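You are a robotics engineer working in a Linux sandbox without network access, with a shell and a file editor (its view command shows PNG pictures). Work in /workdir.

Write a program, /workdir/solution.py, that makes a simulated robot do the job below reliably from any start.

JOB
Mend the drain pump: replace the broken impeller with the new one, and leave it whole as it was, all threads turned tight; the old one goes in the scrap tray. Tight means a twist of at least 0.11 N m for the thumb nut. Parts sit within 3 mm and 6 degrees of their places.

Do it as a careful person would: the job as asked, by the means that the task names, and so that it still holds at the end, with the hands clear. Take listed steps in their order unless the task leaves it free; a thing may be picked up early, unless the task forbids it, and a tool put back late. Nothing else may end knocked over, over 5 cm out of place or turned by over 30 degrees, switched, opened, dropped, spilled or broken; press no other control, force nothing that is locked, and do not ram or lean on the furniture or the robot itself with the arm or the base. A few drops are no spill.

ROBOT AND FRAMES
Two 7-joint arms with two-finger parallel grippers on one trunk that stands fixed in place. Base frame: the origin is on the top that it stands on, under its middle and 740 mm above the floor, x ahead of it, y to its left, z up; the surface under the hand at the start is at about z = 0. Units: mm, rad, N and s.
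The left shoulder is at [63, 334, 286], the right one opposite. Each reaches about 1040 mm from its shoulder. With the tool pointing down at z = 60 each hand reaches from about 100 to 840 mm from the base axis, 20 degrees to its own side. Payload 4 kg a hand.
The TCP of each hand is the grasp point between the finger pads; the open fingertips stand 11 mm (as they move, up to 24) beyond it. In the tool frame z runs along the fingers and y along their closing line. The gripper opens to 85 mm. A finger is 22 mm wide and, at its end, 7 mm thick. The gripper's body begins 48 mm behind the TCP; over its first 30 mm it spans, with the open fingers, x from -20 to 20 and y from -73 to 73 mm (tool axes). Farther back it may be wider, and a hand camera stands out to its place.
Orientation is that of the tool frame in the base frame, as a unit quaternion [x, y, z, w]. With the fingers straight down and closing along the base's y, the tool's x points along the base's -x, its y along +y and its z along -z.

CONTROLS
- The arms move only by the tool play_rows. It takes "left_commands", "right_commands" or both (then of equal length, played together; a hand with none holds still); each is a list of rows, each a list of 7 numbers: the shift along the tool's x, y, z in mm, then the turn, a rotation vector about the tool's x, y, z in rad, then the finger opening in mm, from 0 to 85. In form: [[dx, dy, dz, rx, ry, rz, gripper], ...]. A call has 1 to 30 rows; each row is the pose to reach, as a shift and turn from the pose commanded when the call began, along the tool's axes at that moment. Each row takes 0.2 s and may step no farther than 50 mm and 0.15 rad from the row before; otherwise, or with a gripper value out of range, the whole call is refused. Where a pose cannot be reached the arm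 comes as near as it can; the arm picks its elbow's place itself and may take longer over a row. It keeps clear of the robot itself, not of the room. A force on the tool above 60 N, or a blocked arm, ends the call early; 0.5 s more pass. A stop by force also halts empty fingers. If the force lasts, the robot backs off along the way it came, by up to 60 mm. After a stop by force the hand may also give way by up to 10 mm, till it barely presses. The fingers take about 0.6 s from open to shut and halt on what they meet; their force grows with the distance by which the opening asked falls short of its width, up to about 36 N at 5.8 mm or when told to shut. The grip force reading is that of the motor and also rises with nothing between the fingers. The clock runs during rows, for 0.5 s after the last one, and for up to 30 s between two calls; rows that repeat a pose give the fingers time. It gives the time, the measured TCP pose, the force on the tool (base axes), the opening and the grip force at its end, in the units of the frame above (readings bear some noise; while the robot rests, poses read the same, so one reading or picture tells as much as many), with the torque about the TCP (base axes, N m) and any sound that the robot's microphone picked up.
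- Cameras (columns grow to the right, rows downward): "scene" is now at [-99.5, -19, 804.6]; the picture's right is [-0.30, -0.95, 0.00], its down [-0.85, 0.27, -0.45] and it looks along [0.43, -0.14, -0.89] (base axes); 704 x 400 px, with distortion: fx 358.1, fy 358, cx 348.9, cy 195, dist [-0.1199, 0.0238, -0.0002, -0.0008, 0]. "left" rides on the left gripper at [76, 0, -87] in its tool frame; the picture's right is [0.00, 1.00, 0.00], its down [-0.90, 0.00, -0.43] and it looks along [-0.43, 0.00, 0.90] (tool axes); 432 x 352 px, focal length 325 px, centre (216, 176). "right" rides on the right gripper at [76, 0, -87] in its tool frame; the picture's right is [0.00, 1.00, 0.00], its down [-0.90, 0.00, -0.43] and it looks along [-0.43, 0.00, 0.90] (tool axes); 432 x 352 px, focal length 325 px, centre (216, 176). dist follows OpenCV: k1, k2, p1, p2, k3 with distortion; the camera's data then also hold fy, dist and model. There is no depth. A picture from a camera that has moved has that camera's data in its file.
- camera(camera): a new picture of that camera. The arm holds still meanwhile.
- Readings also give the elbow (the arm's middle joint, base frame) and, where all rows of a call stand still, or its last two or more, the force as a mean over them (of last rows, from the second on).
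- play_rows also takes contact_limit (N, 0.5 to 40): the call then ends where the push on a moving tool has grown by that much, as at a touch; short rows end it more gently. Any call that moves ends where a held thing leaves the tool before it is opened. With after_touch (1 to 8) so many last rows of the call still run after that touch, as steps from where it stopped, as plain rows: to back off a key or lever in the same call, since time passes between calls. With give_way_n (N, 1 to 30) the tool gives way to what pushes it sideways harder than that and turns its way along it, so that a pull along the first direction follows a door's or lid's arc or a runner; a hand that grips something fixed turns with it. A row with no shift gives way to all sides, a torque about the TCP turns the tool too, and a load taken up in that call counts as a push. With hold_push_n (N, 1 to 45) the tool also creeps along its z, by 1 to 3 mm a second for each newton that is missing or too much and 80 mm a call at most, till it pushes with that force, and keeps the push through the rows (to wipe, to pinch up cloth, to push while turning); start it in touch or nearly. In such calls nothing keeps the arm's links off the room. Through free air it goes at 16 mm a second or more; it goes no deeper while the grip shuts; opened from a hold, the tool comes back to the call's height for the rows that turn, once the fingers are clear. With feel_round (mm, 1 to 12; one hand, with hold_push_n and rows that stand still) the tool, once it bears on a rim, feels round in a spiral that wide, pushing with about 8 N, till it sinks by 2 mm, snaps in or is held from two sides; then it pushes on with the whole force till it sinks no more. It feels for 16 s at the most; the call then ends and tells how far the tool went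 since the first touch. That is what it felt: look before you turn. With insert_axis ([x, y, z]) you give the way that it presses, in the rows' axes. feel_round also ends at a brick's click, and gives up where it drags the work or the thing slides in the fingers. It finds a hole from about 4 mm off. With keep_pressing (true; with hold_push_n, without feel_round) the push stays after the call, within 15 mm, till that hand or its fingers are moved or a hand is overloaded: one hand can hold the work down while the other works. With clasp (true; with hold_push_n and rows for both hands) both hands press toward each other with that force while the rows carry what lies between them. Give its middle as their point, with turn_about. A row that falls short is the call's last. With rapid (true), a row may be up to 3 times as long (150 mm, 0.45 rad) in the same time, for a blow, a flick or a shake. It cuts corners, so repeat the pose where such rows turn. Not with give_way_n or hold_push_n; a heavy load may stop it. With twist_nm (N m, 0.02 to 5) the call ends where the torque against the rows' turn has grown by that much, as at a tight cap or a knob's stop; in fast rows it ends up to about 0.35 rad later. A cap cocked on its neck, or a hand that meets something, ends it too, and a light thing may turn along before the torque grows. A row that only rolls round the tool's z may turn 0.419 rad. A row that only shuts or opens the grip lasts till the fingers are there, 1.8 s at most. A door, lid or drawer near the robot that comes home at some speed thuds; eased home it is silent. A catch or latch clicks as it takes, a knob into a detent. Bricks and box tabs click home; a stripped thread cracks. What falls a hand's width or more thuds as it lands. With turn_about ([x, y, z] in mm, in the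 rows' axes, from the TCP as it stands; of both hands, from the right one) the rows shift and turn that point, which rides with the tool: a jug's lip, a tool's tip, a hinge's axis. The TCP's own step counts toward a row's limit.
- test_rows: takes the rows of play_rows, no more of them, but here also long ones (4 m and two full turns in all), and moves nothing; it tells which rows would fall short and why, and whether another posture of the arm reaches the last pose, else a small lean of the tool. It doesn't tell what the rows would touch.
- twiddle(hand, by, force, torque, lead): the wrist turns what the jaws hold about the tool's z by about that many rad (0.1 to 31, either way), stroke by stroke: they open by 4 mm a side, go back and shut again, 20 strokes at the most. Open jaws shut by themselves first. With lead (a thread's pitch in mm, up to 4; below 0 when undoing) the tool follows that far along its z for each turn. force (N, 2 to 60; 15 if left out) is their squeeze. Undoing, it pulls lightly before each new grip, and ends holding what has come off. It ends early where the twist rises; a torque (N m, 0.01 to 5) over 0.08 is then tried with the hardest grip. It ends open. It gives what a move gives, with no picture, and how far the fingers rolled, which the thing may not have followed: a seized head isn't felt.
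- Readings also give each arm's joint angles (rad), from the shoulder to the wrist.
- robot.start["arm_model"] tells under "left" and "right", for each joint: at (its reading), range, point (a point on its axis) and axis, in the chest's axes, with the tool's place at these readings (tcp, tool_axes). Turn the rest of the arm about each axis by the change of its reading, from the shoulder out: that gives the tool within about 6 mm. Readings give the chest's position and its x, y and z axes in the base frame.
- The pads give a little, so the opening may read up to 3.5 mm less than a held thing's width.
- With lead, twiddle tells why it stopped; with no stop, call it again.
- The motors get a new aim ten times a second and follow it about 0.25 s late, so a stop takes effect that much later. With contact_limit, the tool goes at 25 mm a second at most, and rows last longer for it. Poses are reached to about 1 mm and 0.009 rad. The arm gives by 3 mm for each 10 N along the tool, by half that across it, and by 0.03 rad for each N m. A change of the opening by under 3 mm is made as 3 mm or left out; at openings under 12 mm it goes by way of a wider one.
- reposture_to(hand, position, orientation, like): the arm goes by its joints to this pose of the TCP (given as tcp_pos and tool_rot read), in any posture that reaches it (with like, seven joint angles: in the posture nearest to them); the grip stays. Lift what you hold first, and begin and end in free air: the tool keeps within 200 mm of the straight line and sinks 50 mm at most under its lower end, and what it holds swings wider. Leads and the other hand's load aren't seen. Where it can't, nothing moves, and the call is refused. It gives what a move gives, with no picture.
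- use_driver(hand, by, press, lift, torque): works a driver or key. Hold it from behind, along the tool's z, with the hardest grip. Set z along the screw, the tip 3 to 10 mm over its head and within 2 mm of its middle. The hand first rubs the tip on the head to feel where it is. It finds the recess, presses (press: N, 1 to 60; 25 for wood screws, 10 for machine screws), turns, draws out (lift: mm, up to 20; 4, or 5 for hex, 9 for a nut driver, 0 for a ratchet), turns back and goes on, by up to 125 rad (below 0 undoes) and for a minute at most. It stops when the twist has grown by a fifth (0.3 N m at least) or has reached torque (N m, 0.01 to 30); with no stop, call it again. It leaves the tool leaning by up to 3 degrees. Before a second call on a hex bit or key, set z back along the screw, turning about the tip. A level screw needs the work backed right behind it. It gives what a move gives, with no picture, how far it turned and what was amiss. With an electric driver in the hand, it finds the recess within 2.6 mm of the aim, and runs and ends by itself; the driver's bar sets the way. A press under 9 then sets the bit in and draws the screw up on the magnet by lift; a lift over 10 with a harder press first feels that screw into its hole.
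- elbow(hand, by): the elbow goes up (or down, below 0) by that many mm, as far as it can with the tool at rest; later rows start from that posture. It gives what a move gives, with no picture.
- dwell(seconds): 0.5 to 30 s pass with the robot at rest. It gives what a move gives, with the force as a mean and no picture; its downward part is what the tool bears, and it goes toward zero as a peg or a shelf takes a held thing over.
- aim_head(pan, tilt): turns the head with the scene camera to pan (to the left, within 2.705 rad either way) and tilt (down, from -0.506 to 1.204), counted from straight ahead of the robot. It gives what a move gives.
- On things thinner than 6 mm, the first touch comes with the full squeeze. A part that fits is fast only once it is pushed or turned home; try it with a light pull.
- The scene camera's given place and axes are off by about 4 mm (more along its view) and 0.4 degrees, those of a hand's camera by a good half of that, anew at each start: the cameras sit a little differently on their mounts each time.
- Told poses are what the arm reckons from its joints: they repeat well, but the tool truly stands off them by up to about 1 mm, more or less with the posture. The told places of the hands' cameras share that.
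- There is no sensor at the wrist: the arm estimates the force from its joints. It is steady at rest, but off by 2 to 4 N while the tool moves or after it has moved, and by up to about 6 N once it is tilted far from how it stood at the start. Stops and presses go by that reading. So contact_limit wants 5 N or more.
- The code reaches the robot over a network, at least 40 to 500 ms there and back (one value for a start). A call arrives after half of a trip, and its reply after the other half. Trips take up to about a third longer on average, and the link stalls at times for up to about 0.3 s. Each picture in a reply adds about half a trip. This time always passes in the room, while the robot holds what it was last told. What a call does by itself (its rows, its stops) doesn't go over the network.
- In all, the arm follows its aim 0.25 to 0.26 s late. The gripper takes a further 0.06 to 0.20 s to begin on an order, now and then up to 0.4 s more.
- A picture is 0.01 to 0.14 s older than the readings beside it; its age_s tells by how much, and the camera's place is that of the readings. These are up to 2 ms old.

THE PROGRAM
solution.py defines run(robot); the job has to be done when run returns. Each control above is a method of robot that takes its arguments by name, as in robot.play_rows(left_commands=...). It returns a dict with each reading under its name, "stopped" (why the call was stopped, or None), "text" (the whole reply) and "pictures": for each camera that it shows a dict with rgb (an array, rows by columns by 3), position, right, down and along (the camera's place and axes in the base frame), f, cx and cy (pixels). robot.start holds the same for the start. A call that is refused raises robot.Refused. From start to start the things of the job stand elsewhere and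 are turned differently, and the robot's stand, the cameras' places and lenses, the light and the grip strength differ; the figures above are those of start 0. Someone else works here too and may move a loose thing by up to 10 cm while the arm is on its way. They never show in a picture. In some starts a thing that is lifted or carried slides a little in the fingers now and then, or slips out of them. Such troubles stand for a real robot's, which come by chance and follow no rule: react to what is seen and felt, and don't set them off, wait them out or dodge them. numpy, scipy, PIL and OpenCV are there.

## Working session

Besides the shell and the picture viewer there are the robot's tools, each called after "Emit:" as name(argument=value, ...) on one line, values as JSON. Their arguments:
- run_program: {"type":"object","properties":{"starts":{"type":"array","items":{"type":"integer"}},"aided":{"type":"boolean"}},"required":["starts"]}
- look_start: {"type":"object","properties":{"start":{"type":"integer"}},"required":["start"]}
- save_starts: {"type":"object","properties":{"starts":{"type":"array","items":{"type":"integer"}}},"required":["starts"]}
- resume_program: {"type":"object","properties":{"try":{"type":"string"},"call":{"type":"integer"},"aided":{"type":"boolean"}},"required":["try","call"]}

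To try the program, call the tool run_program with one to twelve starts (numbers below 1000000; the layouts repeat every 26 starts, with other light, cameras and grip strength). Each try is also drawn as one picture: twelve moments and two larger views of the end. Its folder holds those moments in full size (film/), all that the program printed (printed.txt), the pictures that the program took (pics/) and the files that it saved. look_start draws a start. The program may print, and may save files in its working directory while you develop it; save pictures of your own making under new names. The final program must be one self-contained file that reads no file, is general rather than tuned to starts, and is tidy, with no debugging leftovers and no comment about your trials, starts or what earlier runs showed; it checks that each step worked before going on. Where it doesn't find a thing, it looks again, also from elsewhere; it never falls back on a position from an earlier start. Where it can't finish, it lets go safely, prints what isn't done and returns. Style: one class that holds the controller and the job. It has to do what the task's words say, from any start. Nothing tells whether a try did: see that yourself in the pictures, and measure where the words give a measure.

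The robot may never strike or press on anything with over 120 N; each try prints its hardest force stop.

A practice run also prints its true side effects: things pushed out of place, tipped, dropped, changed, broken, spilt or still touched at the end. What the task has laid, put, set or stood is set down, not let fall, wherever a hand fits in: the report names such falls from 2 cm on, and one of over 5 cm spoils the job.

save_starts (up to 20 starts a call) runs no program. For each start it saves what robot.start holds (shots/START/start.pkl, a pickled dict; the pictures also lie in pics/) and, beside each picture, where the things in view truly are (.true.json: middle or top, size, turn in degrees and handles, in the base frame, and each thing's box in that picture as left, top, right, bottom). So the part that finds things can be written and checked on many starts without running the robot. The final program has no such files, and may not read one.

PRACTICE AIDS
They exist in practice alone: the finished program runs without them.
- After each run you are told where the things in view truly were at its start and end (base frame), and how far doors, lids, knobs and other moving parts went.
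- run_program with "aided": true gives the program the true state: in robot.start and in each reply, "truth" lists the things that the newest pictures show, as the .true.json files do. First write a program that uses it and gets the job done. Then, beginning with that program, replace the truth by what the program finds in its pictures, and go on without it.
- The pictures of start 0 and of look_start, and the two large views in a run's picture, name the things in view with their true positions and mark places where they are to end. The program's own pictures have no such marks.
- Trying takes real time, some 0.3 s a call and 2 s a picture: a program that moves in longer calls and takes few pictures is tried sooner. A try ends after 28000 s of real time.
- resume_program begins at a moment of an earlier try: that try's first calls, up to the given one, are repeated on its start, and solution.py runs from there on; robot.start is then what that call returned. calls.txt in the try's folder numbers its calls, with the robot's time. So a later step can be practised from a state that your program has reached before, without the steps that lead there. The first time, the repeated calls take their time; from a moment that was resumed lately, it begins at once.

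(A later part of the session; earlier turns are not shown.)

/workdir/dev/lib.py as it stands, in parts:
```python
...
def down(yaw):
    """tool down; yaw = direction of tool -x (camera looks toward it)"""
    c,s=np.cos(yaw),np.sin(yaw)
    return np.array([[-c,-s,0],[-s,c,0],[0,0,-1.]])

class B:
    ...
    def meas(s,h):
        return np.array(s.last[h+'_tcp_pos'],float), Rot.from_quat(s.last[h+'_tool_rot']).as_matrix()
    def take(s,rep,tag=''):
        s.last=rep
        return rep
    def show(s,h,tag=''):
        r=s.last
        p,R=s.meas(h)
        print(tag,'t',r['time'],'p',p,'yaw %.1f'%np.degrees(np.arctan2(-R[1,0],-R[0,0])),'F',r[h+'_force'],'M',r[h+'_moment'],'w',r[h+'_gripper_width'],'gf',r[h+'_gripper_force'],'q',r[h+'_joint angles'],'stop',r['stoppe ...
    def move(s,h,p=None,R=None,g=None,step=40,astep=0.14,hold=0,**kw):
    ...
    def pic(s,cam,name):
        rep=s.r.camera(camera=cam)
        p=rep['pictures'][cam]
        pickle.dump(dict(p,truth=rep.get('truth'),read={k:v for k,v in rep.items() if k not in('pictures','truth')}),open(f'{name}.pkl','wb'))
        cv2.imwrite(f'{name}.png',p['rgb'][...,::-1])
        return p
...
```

View /workdir/dev/a.png

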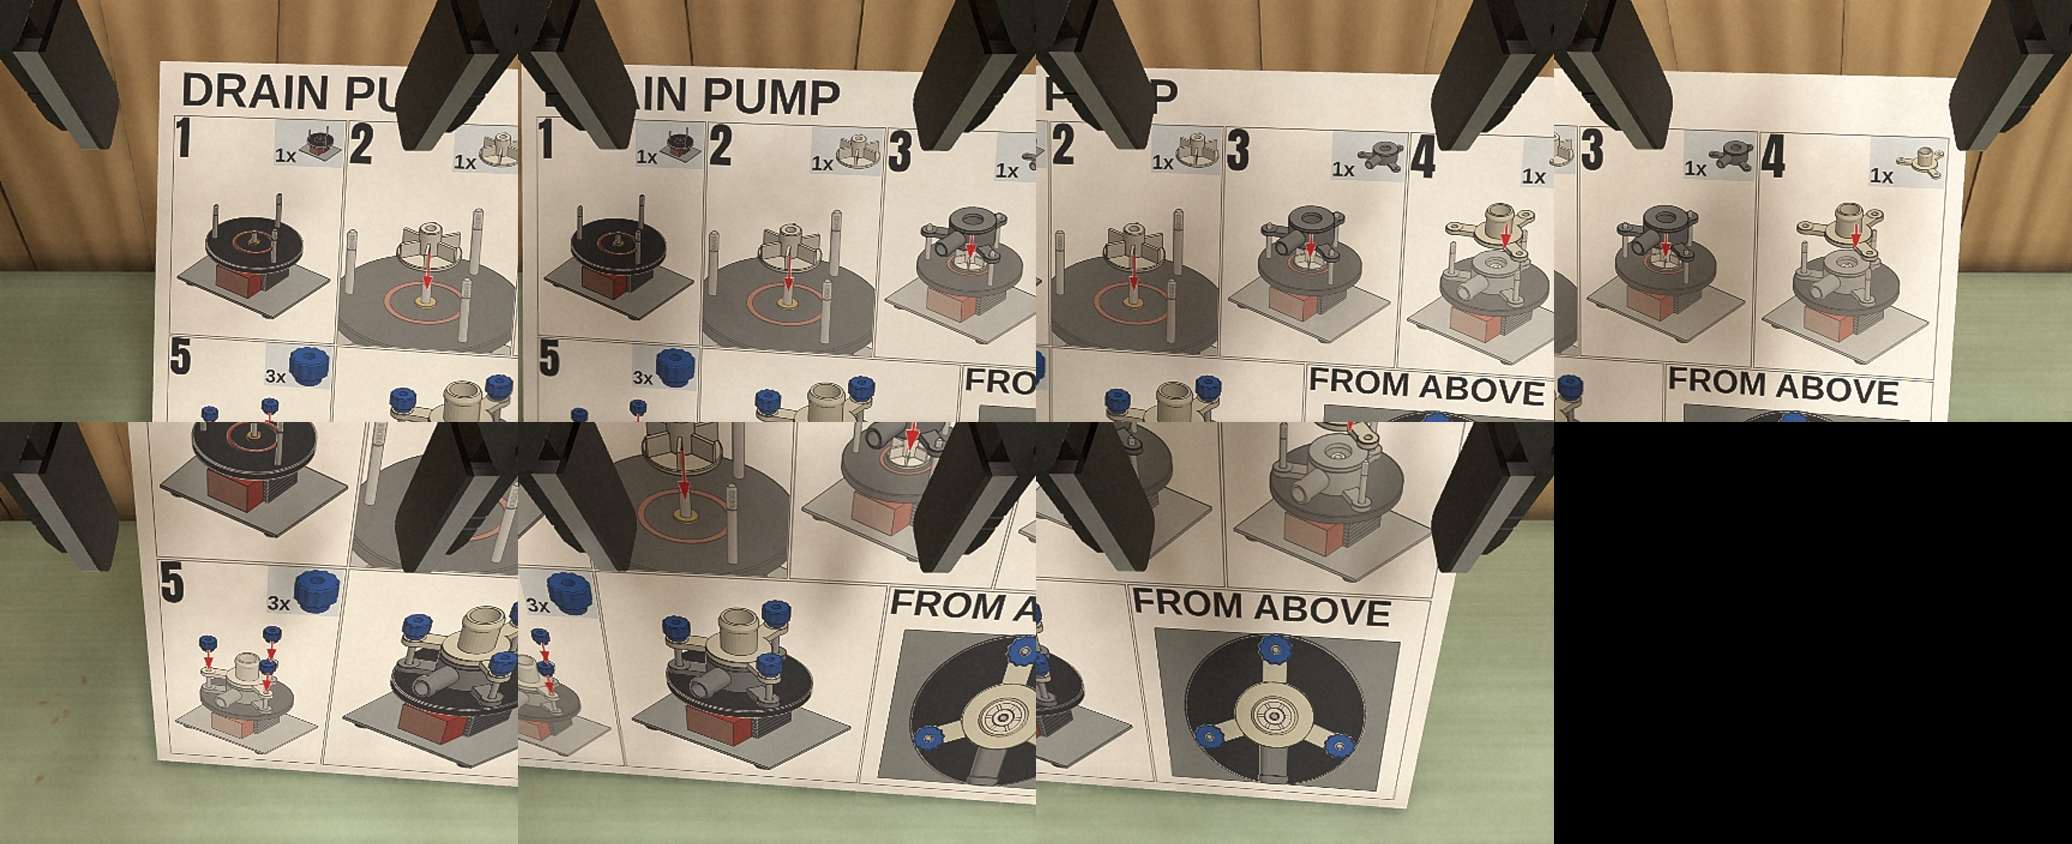

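View /workdir/dev/b.png

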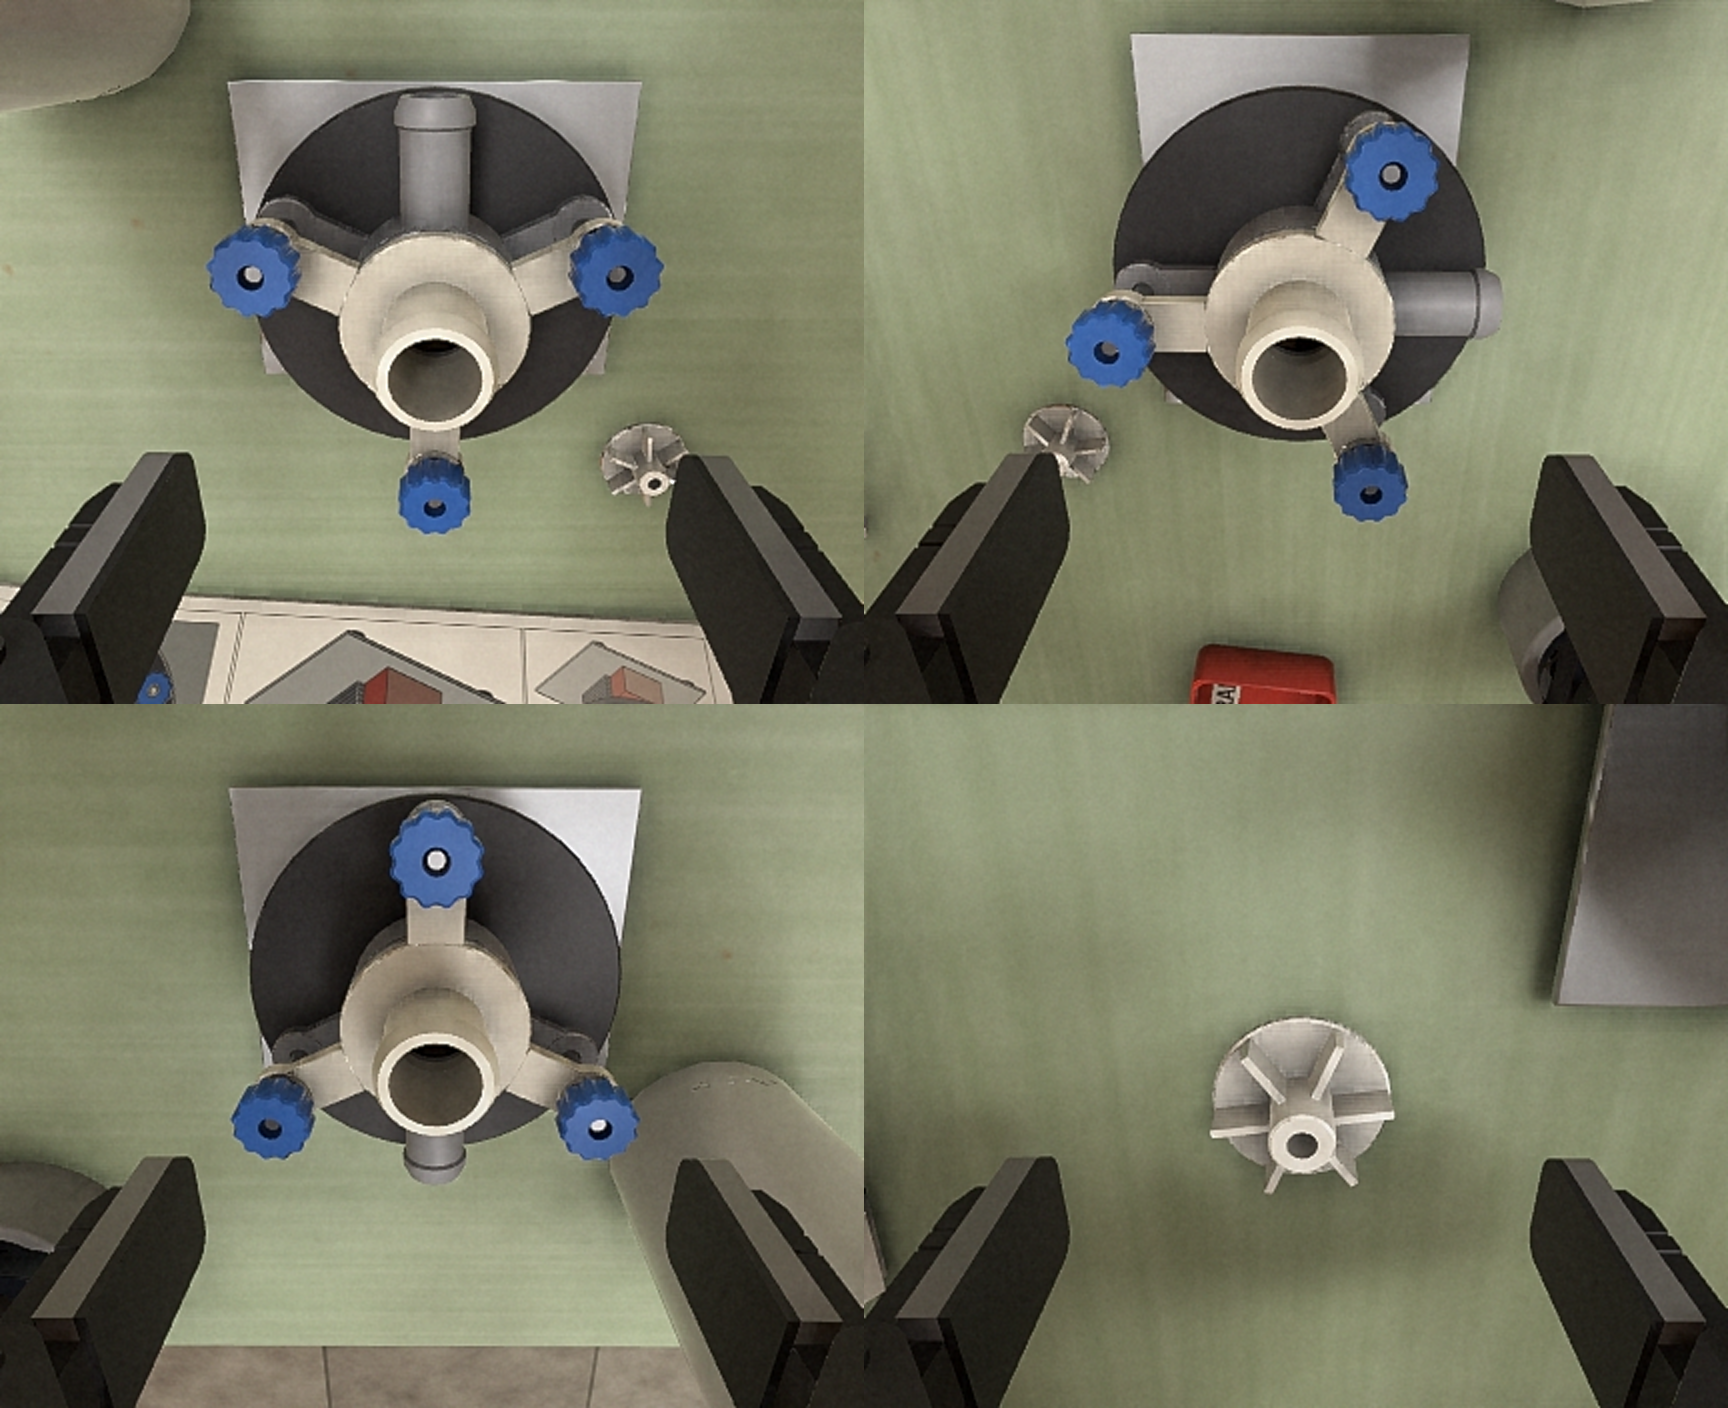

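```bash
cd /workdir; cat > dev/kin.py <<'EOF'
import numpy as np, pickle, json
from scipy.spatial.transform import Rotation as Rot
def fk(m,q,chest):
    R=np.eye(3); t=np.zeros(3); pts=[]; axs=[]
    for i in range(7):
        p=np.array(m['point'][i]); a=np.array(m['axis'][i]); a=a/np.linalg.norm(a)
        pts.append(R@p+t+chest); axs.append(R@a)
        Q=Rot.from_rotvec(a*(q[i]-m['at'][i])).as_matrix()
        t=R@(p-Q@p)+t; R=R@Q
    return np.array(pts),np.array(axs),R@np.array(m['tcp'])+t+chest,R@np.array(m['tool_axes']).T
if __name__=='__main__':
    for s in (0,1,13):
        d=pickle.load(open(f'shots/{s}/start.pkl','rb'))
        for h in('left','right'):
            m=d['arm_model'][h]
            P,A,t,R=fk(m,np.zeros(7),np.array(d['chest position']))
            print(h);print(np.round(np.c_[P,A],2));print(np.round(t,1),np.round(R,3))
            break
    np.set_printoptions(suppress=True)
    for s in range(26):
        d=pickle.load(open(f'shots/{s}/start.pkl','rb'))
        print(s,d['left_joint angles'],d['right_joint angles'],d['left_tool_rot'],d['right_tool_rot'],d['pictures']['scene']['position'],round(d['pictures']['scene']['f']),d['pictures']['left']['f'],d['pictures']['right']['f'])
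EOF
python3 dev/kin.py
```

```text
left
[[ 6.00000e+01  3.30000e+02  1.57400e+02  0.00000e+00  0.00000e+00
  -1.00000e+00]
 [ 6.00600e+01  3.35360e+02  2.85700e+02 -0.00000e+00  1.00000e+00
   0.00000e+00]
 [ 5.99800e+01  3.41710e+02  4.96100e+02 -0.00000e+00  0.00000e+00
   1.00000e+00]
 [ 5.99800e+01  3.35420e+02  7.06440e+02 -0.00000e+00  1.00000e+00
  -0.00000e+00]
 [ 5.99100e+01  3.29050e+02  9.14880e+02 -0.00000e+00 -0.00000e+00
   1.00000e+00]
 [ 6.00100e+01  3.28800e+02  1.02082e+03 -0.00000e+00  1.00000e+00
  -0.00000e+00]
 [ 6.00200e+01  3.28600e+02  1.18822e+03  0.00000e+00 -0.00000e+00
   1.00000e+00]]
[  60.1  328.5 1330.3] [[-1.  0.  0.]
 [-0. -1. -0.]
 [ 0. -0.  1.]]
left
[[ 5.9800e+01  3.3000e+02  1.5730e+02  0.0000e+00  0.0000e+00 -1.0000e+00]
 [ 5.9760e+01  3.3535e+02  2.8560e+02  0.0000e+00  1.0000e+00  0.0000e+00]
 [ 5.9770e+01  3.4172e+02  4.9607e+02 -0.0000e+00 -0.0000e+00  1.0000e+00]
 [ 5.9780e+01  3.3541e+02  7.0641e+02  0.0000e+00  1.0000e+00  0.0000e+00]
 [ 5.9790e+01  3.2896e+02  9.1485e+02  0.0000e+00 -0.0000e+00  1.0000e+00]
 [ 5.9740e+01  3.2878e+02  1.0208e+03  0.0000e+00  1.0000e+00  0.0000e+00]
 [ 5.9730e+01  3.2859e+02  1.1883e+03  0.0000e+00 -0.0000e+00  1.0000e+00]]
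[  59.7  328.6 1330.3] [[-1. -0.  0.]
 [ 0. -1. -0.]
 [ 0.  0.  1.]]
left
[[ 6.00000e+01  3.30100e+02  1.57400e+02  0.00000e+00  0.00000e+00
  -1.00000e+00]
 [ 5.99800e+01  3.35430e+02  2.85700e+02  0.00000e+00  1.00000e+00
   0.00000e+00]
 [ 5.99800e+01  3.41900e+02  4.96150e+02  0.00000e+00  0.00000e+00
   1.00000e+00]
 [ 6.00600e+01  3.35500e+02  7.06490e+02  0.00000e+00  1.00000e+00
   0.00000e+00]
 [ 6.00300e+01  3.29060e+02  9.14900e+02  0.00000e+00 -0.00000e+00
   1.00000e+00]
 [ 6.01000e+01  3.28880e+02  1.02086e+03  0.00000e+00  1.00000e+00
   0.00000e+00]
 [ 6.01500e+01  3.28730e+02  1.18826e+03 -0.00000e+00  0.00000e+00
   1.00000e+00]]
[  60.2  328.7 1330.4] [[-1. -0. -0.]
 [ 0. -1.  0.]
 [-0.  0.  1.]]
0 [0.628, 0.564, -0.204, 0.883, 0.11, 1.705, 2.354] [-0.002, 0.353, 0.752, 1.37, -0.239, 1.51, -2.403] [0.0, 1.0, 0.0, 0.0] [-0.001, 1.0, 0.0, 0.0] [-99.5 -19.  804.6] 358 324.7 324.7
1 [-0.356, 0.463, 0.438, 1.391, -0.195, 1.332, -2.342] [0.883, 0.431, 0.021, 1.264, -0.009, 1.447, 2.278] [0.0, 1.0, 0.0, 0.0] [0.0, 1.0, 0.0, 0.0] [-132.2   49.1  798.8] 309 324.7 324.7
2 [0.719, 0.522, 0.045, 0.941, -0.023, 1.679, 2.459] [0.086, 0.143, 0.635, 1.607, -0.086, 1.419, -2.583] [0.0, 1.0, 0.0, 0.0] [0.001, 1.0, -0.001, 0.0] [-119.7  -39.4  798.8] 366 324.7 324.7
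3 [0.529, 0.735, -0.218, 0.862, 0.147, 1.555, 2.447] [0.056, 0.161, 0.639, 1.703, -0.099, 1.309, -2.539] [0.0, 1.0, 0.0, 0.0] [0.0, 1.0, 0.0, 0.0] [-104.2    7.9  798.8] 350 324.7 324.7
4 [0.117, 0.19, 0.578, 1.513, -0.103, 1.47, -2.679] [0.831, 0.354, 0.031, 1.279, -0.01, 1.506, 2.339] [0.0, 1.0, 0.0, 0.0] [0.0, 1.0, 0.0, 0.0] [-119.2   39.   798.8] 388 324.7 324.7
5 [0.667, 0.785, 0.014, 0.7, -0.01, 1.655, 2.485] [-0.202, 0.449, 0.538, 1.468, -0.234, 1.29, -2.381] [0.0, 1.0, 0.0, 0.0] [0.0, 1.0, 0.0, 0.0] [-106.6  -17.6  798.7] 384 324.7 324.7
6 [0.684, 0.808, 0.016, 0.682, -0.012, 1.651, 2.468] [-0.068, 0.442, 0.625, 1.456, -0.26, 1.33, -2.431] [0.0, 1.0, 0.0, 0.0] [0.0, 1.0, 0.0, 0.0] [-116.   -40.2  801.4] 309 324.7 324.7
7 [-0.028, 0.19, 0.4, 1.595, -0.075, 1.372, -2.705] [0.819, 0.403, -0.005, 1.463, 0.0, 1.274, 2.318] [0.0, 1.0, 0.0, 0.0] [0.0, 1.0, 0.001, 0.0] [-112.8   32.8  795.6] 344 324.7 324.7
8 [0.202, 0.185, 0.709, 1.492, -0.12, 1.51, -2.639] [0.82, 0.391, -0.003, 1.422, 0.002, 1.326, 2.32] [0.0, 1.0, -0.001, 0.0] [-0.001, 1.0, 0.001, 0.0] [-107.1   27.9  801.5] 316 324.7 324.7
9 [0.831, 0.651, 0.105, 0.716, -0.065, 1.778, 2.381] [0.332, 0.201, 0.908, 1.597, -0.161, 1.421, -2.552] [-0.001, 1.0, 0.0, 0.0] [-0.001, 1.0, 0.0, 0.0] [-97.7 -18.2 805.9] 301 324.7 324.7
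10 [-0.113, 0.515, 0.654, 1.393, -0.314, 1.337, -2.363] [0.819, 0.368, -0.002, 1.299, 0.0, 1.475, 2.321] [0.0, 1.0, 0.0, 0.0] [0.0, 1.0, 0.001, 0.0] [-112.5   30.6  798.9] 307 324.7 324.7
11 [-0.026, 0.155, 0.555, 1.534, -0.082, 1.477, -2.557] [0.874, 0.429, 0.005, 1.218, -0.003, 1.494, 2.272] [0.001, 1.0, 0.0, 0.0] [0.0, 1.0, 0.0, -0.001] [-103.3   31.4  805.9] 347 324.7 324.7
12 [0.801, 0.627, 0.063, 0.757, -0.037, 1.758, 2.384] [-0.225, 0.405, 0.55, 1.316, -0.208, 1.477, -2.382] [-0.001, 1.0, 0.0, 0.0] [-0.001, 1.0, 0.0, 0.0] [-121.8  -41.5  798.8] 312 324.7 324.7
13 [0.536, 0.536, -0.323, 0.944, 0.162, 1.682, 2.344] [-0.007, 0.272, 0.627, 1.593, -0.164, 1.33, -2.487] [-0.001, 1.0, -0.001, 0.0] [0.001, 1.0, 0.0, 0.0] [-100.     6.5  801.9] 344 324.7 324.7
14 [-0.037, 0.194, 0.326, 1.765, -0.066, 1.194, -2.759] [0.862, 0.487, -0.033, 1.417, 0.016, 1.237, 2.244] [0.0, 1.0, 0.0, 0.0] [0.0, 1.0, 0.0, 0.0] [-107.7   33.5  801.3] 303 324.7 324.7
15 [0.726, 0.654, -0.18, 0.901, 0.11, 1.592, 2.274] [0.192, 0.166, 0.733, 1.567, -0.113, 1.45, -2.592] [0.0, 1.0, 0.0, 0.001] [0.0, 1.0, 0.001, 0.0] [-103.7   -2.3  798.8] 336 324.7 324.7
16 [0.475, 0.489, -0.339, 1.021, 0.159, 1.653, 2.377] [0.234, 0.183, 0.801, 1.656, -0.138, 1.361, -2.555] [-0.002, 1.0, 0.0, 0.001] [0.001, 1.0, 0.002, 0.0] [-110.1  -26.2  798.8] 342 324.7 324.7
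17 [-0.136, 0.316, 0.541, 1.504, -0.164, 1.368, -2.45] [0.887, 0.445, 0.0, 1.187, 0.0, 1.508, 2.255] [0.001, 1.0, 0.0, 0.0] [0.0, 1.0, 0.001, 0.0] [-108.7   35.3  803.5] 342 324.7 324.7
18 [0.007, 0.115, 0.576, 1.58, -0.063, 1.464, -2.567] [0.88, 0.426, 0.017, 1.192, -0.009, 1.524, 2.276] [0.0, 1.0, 0.0, 0.0] [0.001, 1.0, 0.0, -0.001] [-108.    28.8  801.2] 306 324.7 324.7
19 [0.696, 0.515, 0.009, 0.953, -0.005, 1.676, 2.456] [-0.456, 0.417, 0.286, 1.452, -0.119, 1.288, -2.386] [0.002, 1.0, 0.0, -0.001] [-0.002, 1.0, 0.0, 0.0] [-106.5  -17.3  798.8] 293 324.7 324.7
20 [-0.052, 0.408, 0.723, 1.363, -0.267, 1.47, -2.379] [0.906, 0.489, 0.012, 1.342, -0.007, 1.311, 2.246] [0.001, 1.0, 0.0, -0.001] [0.001, 1.0, 0.001, 0.0] [-98.7   6.4 803. ] 353 324.7 324.7
21 [-0.564, 0.391, 0.216, 1.478, -0.086, 1.281, -2.351] [0.824, 0.367, 0.016, 1.351, -0.005, 1.426, 2.334] [0.001, 1.0, 0.0, 0.0] [0.0, 1.0, 0.0, 0.0] [-126.3   46.6  799.7] 368 324.7 324.7
22 [-0.255, 0.075, 0.361, 1.585, -0.026, 1.487, -2.524] [0.81, 0.353, 0.003, 1.276, -0.002, 1.513, 2.335] [0.0, 1.0, 0.0, 0.0] [0.0, 1.0, 0.001, 0.0] [-108.6   35.9  803.9] 325 324.7 324.7
23 [0.803, 0.646, 0.037, 0.721, -0.023, 1.775, 2.363] [-0.037, 0.112, 0.487, 1.602, -0.052, 1.442, -2.615] [0.0, 1.0, 0.0, 0.0] [0.0, 1.0, 0.0, 0.0] [-110.5  -28.2  799.2] 316 324.7 324.7
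24 [-0.394, 0.419, 0.38, 1.435, -0.157, 1.319, -2.358] [0.874, 0.428, 0.003, 1.141, -0.005, 1.574, 2.271] [0.0, 1.0, 0.0, 0.0] [0.0, 1.0, 0.001, -0.002] [-102.6   23.5  803.3] 360 324.7 324.7
25 [0.082, 0.148, 0.639, 1.644, -0.091, 1.379, -2.573] [0.782, 0.365, -0.033, 1.417, 0.012, 1.36, 2.327] [0.0, 1.0, 0.0, 0.0] [0.0, 1.0, 0.0, 0.0] [-110.1   45.2  808.4] 294 324.7 324.7
```

```bash
cd /workdir; cat > dev/e2.py <<'EOF'
def tr(rep,names=None):
    for o in rep.get('truth') or []:
        if o['name'] not in('leaflet','scrap tray'): print('   T',o['name'],o.get('centre'),o.get('size'),o['yaw'],o.get('tilt'),o.get('foot_top_z'))
def run(robot):
    b=B(robot); h='left'; D=lambda d: down(np.radians(d))
    for i,(pan,tilt) in enumerate([(0,1.2),(1.5,0.9),(-1.5,0.9),(2.7,0.9),(0,0.5)]):
        robot.aim_head(pan=pan,tilt=tilt); b.pic('scene',f'room{i}')
    robot.aim_head(pan=-0.4,tilt=1.2)
    b.move(h,[280,20,330],D(90)); b.show(h)
    b.move(h,[280,20,200],D(170)); b.show(h); b.pic(h,'mast0')
    b.move(h,[280,0,60],D(140)); b.show(h)
    for g in (85,50,28,21,14,0):
        b.move(h,[280,0,35],g=g,hold=4)
        b.move(h,[280,0,0],step=2,contact_limit=6); b.show(h,f'touch {g}')
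        b.take(robot.dwell(seconds=0.5)); b.show(h)
    b.move(h,[280,0,200],g=85)
    b.move(h,[210,-200,200]); b.show(h); b.pic(h,'n0')
    b.move(h,[210,-200,150],g=36,hold=3); b.pic(h,'n1')
    b.move(h,[210,-200,123],step=10,contact_limit=8); b.show(h); b.pic(h,'n2')
    for k in range(4):
        t=time.time()
        b.take(robot.twiddle(hand=h,by=-12.0,force=15,lead=-1.0)); b.show(h,'tw'); b.cmd[h]=b.meas(h)
        print(b.last.keys(), time.time()-t)
        b.pic(h,f'tw{k}'); tr(robot.camera(camera=h))
        if b.last[h+'_gripper_width']<22: break
EOF
cat dev/lib.py dev/e2.py > solution.py
```

```text
(no output)
```

Emit:
run_program(starts=[0], aided=true)

```text
start 0: the program ran to its end; ended at 271 s after 52 calls; force stops 0; side effects: dp nut0 is still touched; picture: runs/004_start0/film.png
truly, at the start (base frame, mm): new impeller middle [271.0, -99.0, 11.0], turned -113.0 degrees; pump chamber middle [160.0, -200.0, 76.0], turned -90.0 degrees; inlet cover middle [175.0, -200.0, 108.0], turned -90.0 degrees; thumb nut middle [210.0, -200.0, 104.0], turned -90.0 degrees; thumb nut middle [139.0, -155.0, 104.0], turned -90.0 degrees; thumb nut middle [139.0, -245.0, 104.0], turned -90.0 degrees; scrap tray top [183.0, 92.0, 4.0], turned -98.0 degrees; leaflet middle [461.0, -259.0, 133.0], turned -94.0 degrees
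truly, at the end (base frame, mm): new impeller middle [271.0, -99.0, 11.0], turned -113.0 degrees; pump chamber middle [161.0, -200.0, 76.0], turned -90.0 degrees; inlet cover middle [176.0, -200.0, 108.0], turned -90.0 degrees; thumb nut middle [211.0, -200.0, 115.0], turned 67.0 degrees; thumb nut middle [140.0, -155.0, 104.0], turned -90.0 degrees; thumb nut middle [140.0, -246.0, 104.0], turned -90.0 degrees; scrap tray top [183.0, 92.0, 4.0], turned -98.0 degrees; pump motor middle [161.0, -200.0, 55.0], turned -90.0 degrees; leaflet middle [461.0, -259.0, 133.0], turned -94.0 degrees; scrap tray middle [183.0, 92.0, 13.0], turned -98.0 degrees
250.5 p [ 211.5 -199.7  129.4] yaw -137.5 F [1.1, 0.0, 1.1] M [0.05, 0.17, -0.07] w 31.5 gf 0.0 q [1.424, 0.728, 0.246, 1.395, -0.199, 1.033, -1.88] stop None pics [] ['fingers rolled: -12.008', 'strokes: 5']
dict_keys(['stopped', 'text', 'time', 'left_tcp_pos', 'left_tool_rot', 'left_force', 'left_mean force', 'left_moment', 'left_gripper_width', 'left_gripper_force', 'left_joint angles', 'left_elbow', 'right_tcp_pos', 'right_tool_rot', 'right_force', 'right_mean force', 'right_moment', 'right_gripper_width', 'right_gripper_force', 'right_joint angles', 'right_elbow', 'chest position', 'chest axes', 'head pan, tilt', 'fingers rolled', 'strokes', 'truth', 'pictures']) 194.80063939094543
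   T pump chamber [161.0, -200.0, 76.0] [110.0, 120.0, 28.0] -90.0 0 [62.0, 90.0]
   T inlet cover [176.0, -200.0, 108.0] [110.0, 90.0, 36.0] -90.0 0 [90.0, 126.0]
   T thumb nut [211.0, -200.0, 110.0] [21.0, 21.0, 16.0] 177.0 0 [102.0, 118.0]
   T thumb nut [140.0, -155.0, 104.0] [21.0, 21.0, 16.0] -90.0 0 [96.0, 112.0]
   T thumb nut [140.0, -246.0, 104.0] [21.0, 21.0, 16.0] -90.0 0 [96.0, 112.0]
   T pump motor [161.0, -200.0, 55.0] [150.0, 122.0, 109.0] -90.0 0 [0.0, 109.0]
tw t 270.7 p [ 210.6 -198.4  134.6] yaw -67.6 F [-0.5, 0.8, 1.8] M [0.01, -0.01, -0.08] w 20.4 gf 35.6 q [1.592, 0.756, 0.548, 1.401, -0.422, 1.093, -2.936] stop it has come off its thread and is still held pics [] ['fingers rolled: -4.363', 'strokes: 2', 'stopped: it has come off its thread and is still held']
dict_keys(['stopped', 'text', 'time', 'left_tcp_pos', 'left_tool_rot', 'left_force', 'left_moment', 'left_gripper_width', 'left_gripper_force', 'left_joint angles', 'left_elbow', 'right_tcp_pos', 'right_tool_rot', 'right_force', 'right_moment', 'right_gripper_width', 'right_gripper_force', 'right_joint angles', 'right_elbow', 'chest position', 'chest axes', 'head pan, tilt', 'fingers rolled', 'strokes', 'truth', 'pictures']) 66.55347347259521
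   T new impeller [271.0, -99.0, 11.0] [41.0, 41.0, 21.0] -113.0 0 [0.0, 21.0]
   T pump chamber [161.0, -200.0, 76.0] [110.0, 120.0, 28.0] -90.0 0 [62.0, 90.0]
   T inlet cover [176.0, -200.0, 108.0] [110.0, 90.0, 36.0] -90.0 0 [90.0, 126.0]
   T thumb nut [211.0, -200.0, 115.0] [21.0, 21.0, 16.0] 67.0 1 [107.0, 123.0]
   T thumb nut [140.0, -155.0, 104.0] [21.0, 21.0, 16.0] -90.0 0 [96.0, 112.0]
   T thumb nut [140.0, -246.0, 104.0] [21.0, 21.0, 16.0] -90.0 0 [96.0, 112.0]
   T pump motor [161.0, -200.0, 55.0] [150.0, 122.0, 109.0] -90.0 0 [0.0, 109.0]
```

```bash
cd /workdir; grep -v '^dict_keys\|   T \(pump\|inlet\|new\)\|140.0, -\|139.0, -' runs/004_start0/printed.txt | sed 's/"left joints allow.*//; s/stop None pics \[\]//' | cut -c1-260; python3 -c "
import cv2,numpy as np
d='runs/004_start0/'
L=[cv2.imread(d+f'room{i}.png') for i in range(5)]
L.append(cv2.resize(cv2.imread(d+'mast0.png'),(704,400)))
cv2.imwrite('dev/a.png',np.vstack([np.hstack(L[:3]),np.hstack(L[3:])]))
L=[cv2.resize(cv2.imread(d+f'{n}.png'),None,fx=1.5,fy=1.5,interpolation=cv2.INTER_CUBIC) for n in ['n0','n1','n2','tw0','tw1','tw3']]
cv2.imwrite('dev/b.png',np.vstack([np.hstack(L[:3]),np.hstack(L[3:])]))
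"
```

```text
 t 18.2 p [279.2  20.1 329.9] yaw 90.2 F [0.2, -0.9, -1.1] M [0.26, -0.01, -0.07] w 85.3 gf 0.2 q [0.922, 0.169, -0.04, 1.597, 0.01, 1.374, 0.604]  [
 t 20.7 p [280.1  19.9 199.8] yaw 170.2 F [-0.3, 0.9, 0.8] M [-0.07, -0.08, -0.17] w 85.3 gf 0.0 q [1.093, 0.29, 0.182, 1.892, -0.063, 0.962, -0.712]  [
 t 22.4 p [2.796e+02 1.000e-01 6.030e+01] yaw 139.8 F [1.9, 0.9, -1.0] M [-0.06, 0.26, -0.09] w 85.3 gf 0.0 q [0.988, 0.581, 0.012, 2.009, -0.016, 0.552, -0.264]  [
touch 85 t 27.4 p [ 2.798e+02 -2.000e-01  1.100e+01] yaw 140.0 F [-0.8, 1.0, 2.8] M [-0.17, 0.0, 0.18] w 85.3 gf 0.3 q [0.988, 0.696, 0.01, 2.032, -0.017, 0.412, -0.265] stop stopped in row 15 (left hand): the force on the tool changed by as much as was asked;
 t 28.5 p [279.8  -0.3  11. ] yaw 140.0 F [-0.8, 1.1, 2.4] M [-0.19, 0.0, 0.18] w 85.3 gf 0.3 q [0.988, 0.696, 0.01, 2.032, -0.017, 0.41, -0.264]  []
touch 50 t 32.5 p [279.4   0.   21.1] yaw 140.0 F [0.8, -0.5, 2.1] M [0.01, 0.11, 0.02] w 50.4 gf 0.3 q [0.988, 0.672, 0.01, 2.03, -0.016, 0.438, -0.267] stop stopped in row 9 (left hand): the force on the tool changed by as much as was asked; the commanded po
 t 33.5 p [279.4   0.   21.2] yaw 140.0 F [0.8, -0.6, 1.9] M [0.01, 0.11, 0.02] w 50.4 gf 0.3 q [0.988, 0.672, 0.01, 2.03, -0.016, 0.438, -0.267]  []
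touch 28 t 37.2 p [2.804e+02 1.000e-01 2.390e+01] yaw 140.0 F [0.6, -0.4, 2.1] M [0.17, 0.24, -0.08] w 28.3 gf 0.1 q [0.986, 0.667, 0.01, 2.026, -0.014, 0.449, -0.267] stop stopped in row 8 (left hand): the force on the tool changed by as much as was asked; th
 t 38.2 p [2.804e+02 1.000e-01 2.390e+01] yaw 140.0 F [0.4, -0.3, 1.8] M [0.18, 0.23, -0.08] w 28.3 gf 0.1 q [0.986, 0.667, 0.01, 2.026, -0.014, 0.447, -0.265]  []
touch 21 t 42.0 p [279.8   0.4  24.1] yaw 140.0 F [0.2, -1.6, 1.3] M [0.44, -0.01, -0.06] w 21.2 gf 0.1 q [0.986, 0.665, 0.009, 2.028, -0.014, 0.449, -0.267] stop stopped in row 8 (left hand): the force on the tool changed by as much as was asked; the commande
 t 43.0 p [2.799e+02 2.000e-01 2.410e+01] yaw 140.0 F [0.2, -1.7, 0.9] M [0.44, -0.01, -0.06] w 21.2 gf 0.2 q [0.986, 0.665, 0.009, 2.028, -0.014, 0.447, -0.267]  []
touch 14 t 46.8 p [ 2.797e+02 -2.000e-01  2.420e+01] yaw 140.0 F [-0.5, 1.0, 1.1] M [-0.09, 0.09, -0.01] w 14.5 gf 0.1 q [0.986, 0.665, 0.009, 2.026, -0.014, 0.45, -0.269] stop stopped in row 8 (left hand): the force on the tool changed by as much as was asked
 t 47.8 p [279.9  -0.4  24.2] yaw 140.0 F [-0.4, 0.8, 0.7] M [-0.1, 0.08, -0.01] w 14.5 gf 0.1 q [0.986, 0.665, 0.009, 2.026, -0.014, 0.45, -0.269]  []
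touch 0 t 51.7 p [2.802e+02 1.000e-01 2.380e+01] yaw 140.0 F [-0.6, 0.4, 0.9] M [0.11, 0.07, 0.06] w 0.0 gf 26.2 q [0.984, 0.667, 0.009, 2.026, -0.012, 0.45, -0.269] stop stopped in row 9 (left hand): the force on the tool changed by as much as was asked; the 
 t 52.8 p [ 2.804e+02 -1.000e-01  2.390e+01] yaw 140.0 F [-0.5, 0.1, 0.3] M [0.12, 0.05, 0.06] w 0.0 gf 26.2 q [0.984, 0.667, 0.009, 2.026, -0.012, 0.449, -0.269]  []
 t 56.4 p [ 210.2 -200.3  199.1] yaw 140.0 F [1.6, -0.4, -0.5] M [0.32, 0.35, -0.11] w 84.8 gf 0.1 q [1.272, 0.661, -0.037, 1.264, 0.026, 1.222, -0.613]  [
 t 59.8 p [ 210.4 -200.2  122.6] yaw 140.0 F [-0.1, 0.6, 1.5] M [0.04, 0.03, 0.04] w 36.3 gf 0.0 q [1.285, 0.74, -0.012, 1.381, 0.009, 1.023, -0.599]  [
tw t 117.5 p [ 210.6 -200.6  125.3] yaw -72.8 F [1.0, -0.5, -1.5] M [0.02, 0.26, 0.1] w 31.5 gf 0.1 q [1.599, 0.78, 0.557, 1.393, -0.428, 1.089, -2.847]  ['fingers rolled: -12.008', 'strokes: 5']
   T thumb nut [211.0, -200.0, 106.0] [21.0, 21.0, 16.0] -120.0 0 [98.0, 114.0]
tw t 183.9 p [ 211.  -199.9  127.2] yaw -105.2 F [0.3, 1.8, 1.6] M [-0.33, 0.14, 0.07] w 31.5 gf 0.1 q [1.492, 0.749, 0.368, 1.388, -0.293, 1.061, -2.375]  ['fingers rolled: -12.008', 'strokes: 5']
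   T thumb nut [211.0, -200.0, 108.0] [21.0, 21.0, 16.0] -151.0 0 [100.0, 116.0]
tw t 250.5 p [ 211.5 -199.7  129.4] yaw -137.5 F [1.1, 0.0, 1.1] M [0.05, 0.17, -0.07] w 31.5 gf 0.0 q [1.424, 0.728, 0.246, 1.395, -0.199, 1.033, -1.88]  ['fingers rolled: -12.008', 'strokes: 5']
   T thumb nut [211.0, -200.0, 110.0] [21.0, 21.0, 16.0] 177.0 0 [102.0, 118.0]
tw t 270.7 p [ 210.6 -198.4  134.6] yaw -67.6 F [-0.5, 0.8, 1.8] M [0.01, -0.01, -0.08] w 20.4 gf 35.6 q [1.592, 0.756, 0.548, 1.401, -0.422, 1.093, -2.936] stop it has come off its thread and is still held pics [] ['fingers rolled: -4.363', 'strokes: 2', 'sto
   T thumb nut [211.0, -200.0, 115.0] [21.0, 21.0, 16.0] 67.0 1 [107.0, 123.0]
```

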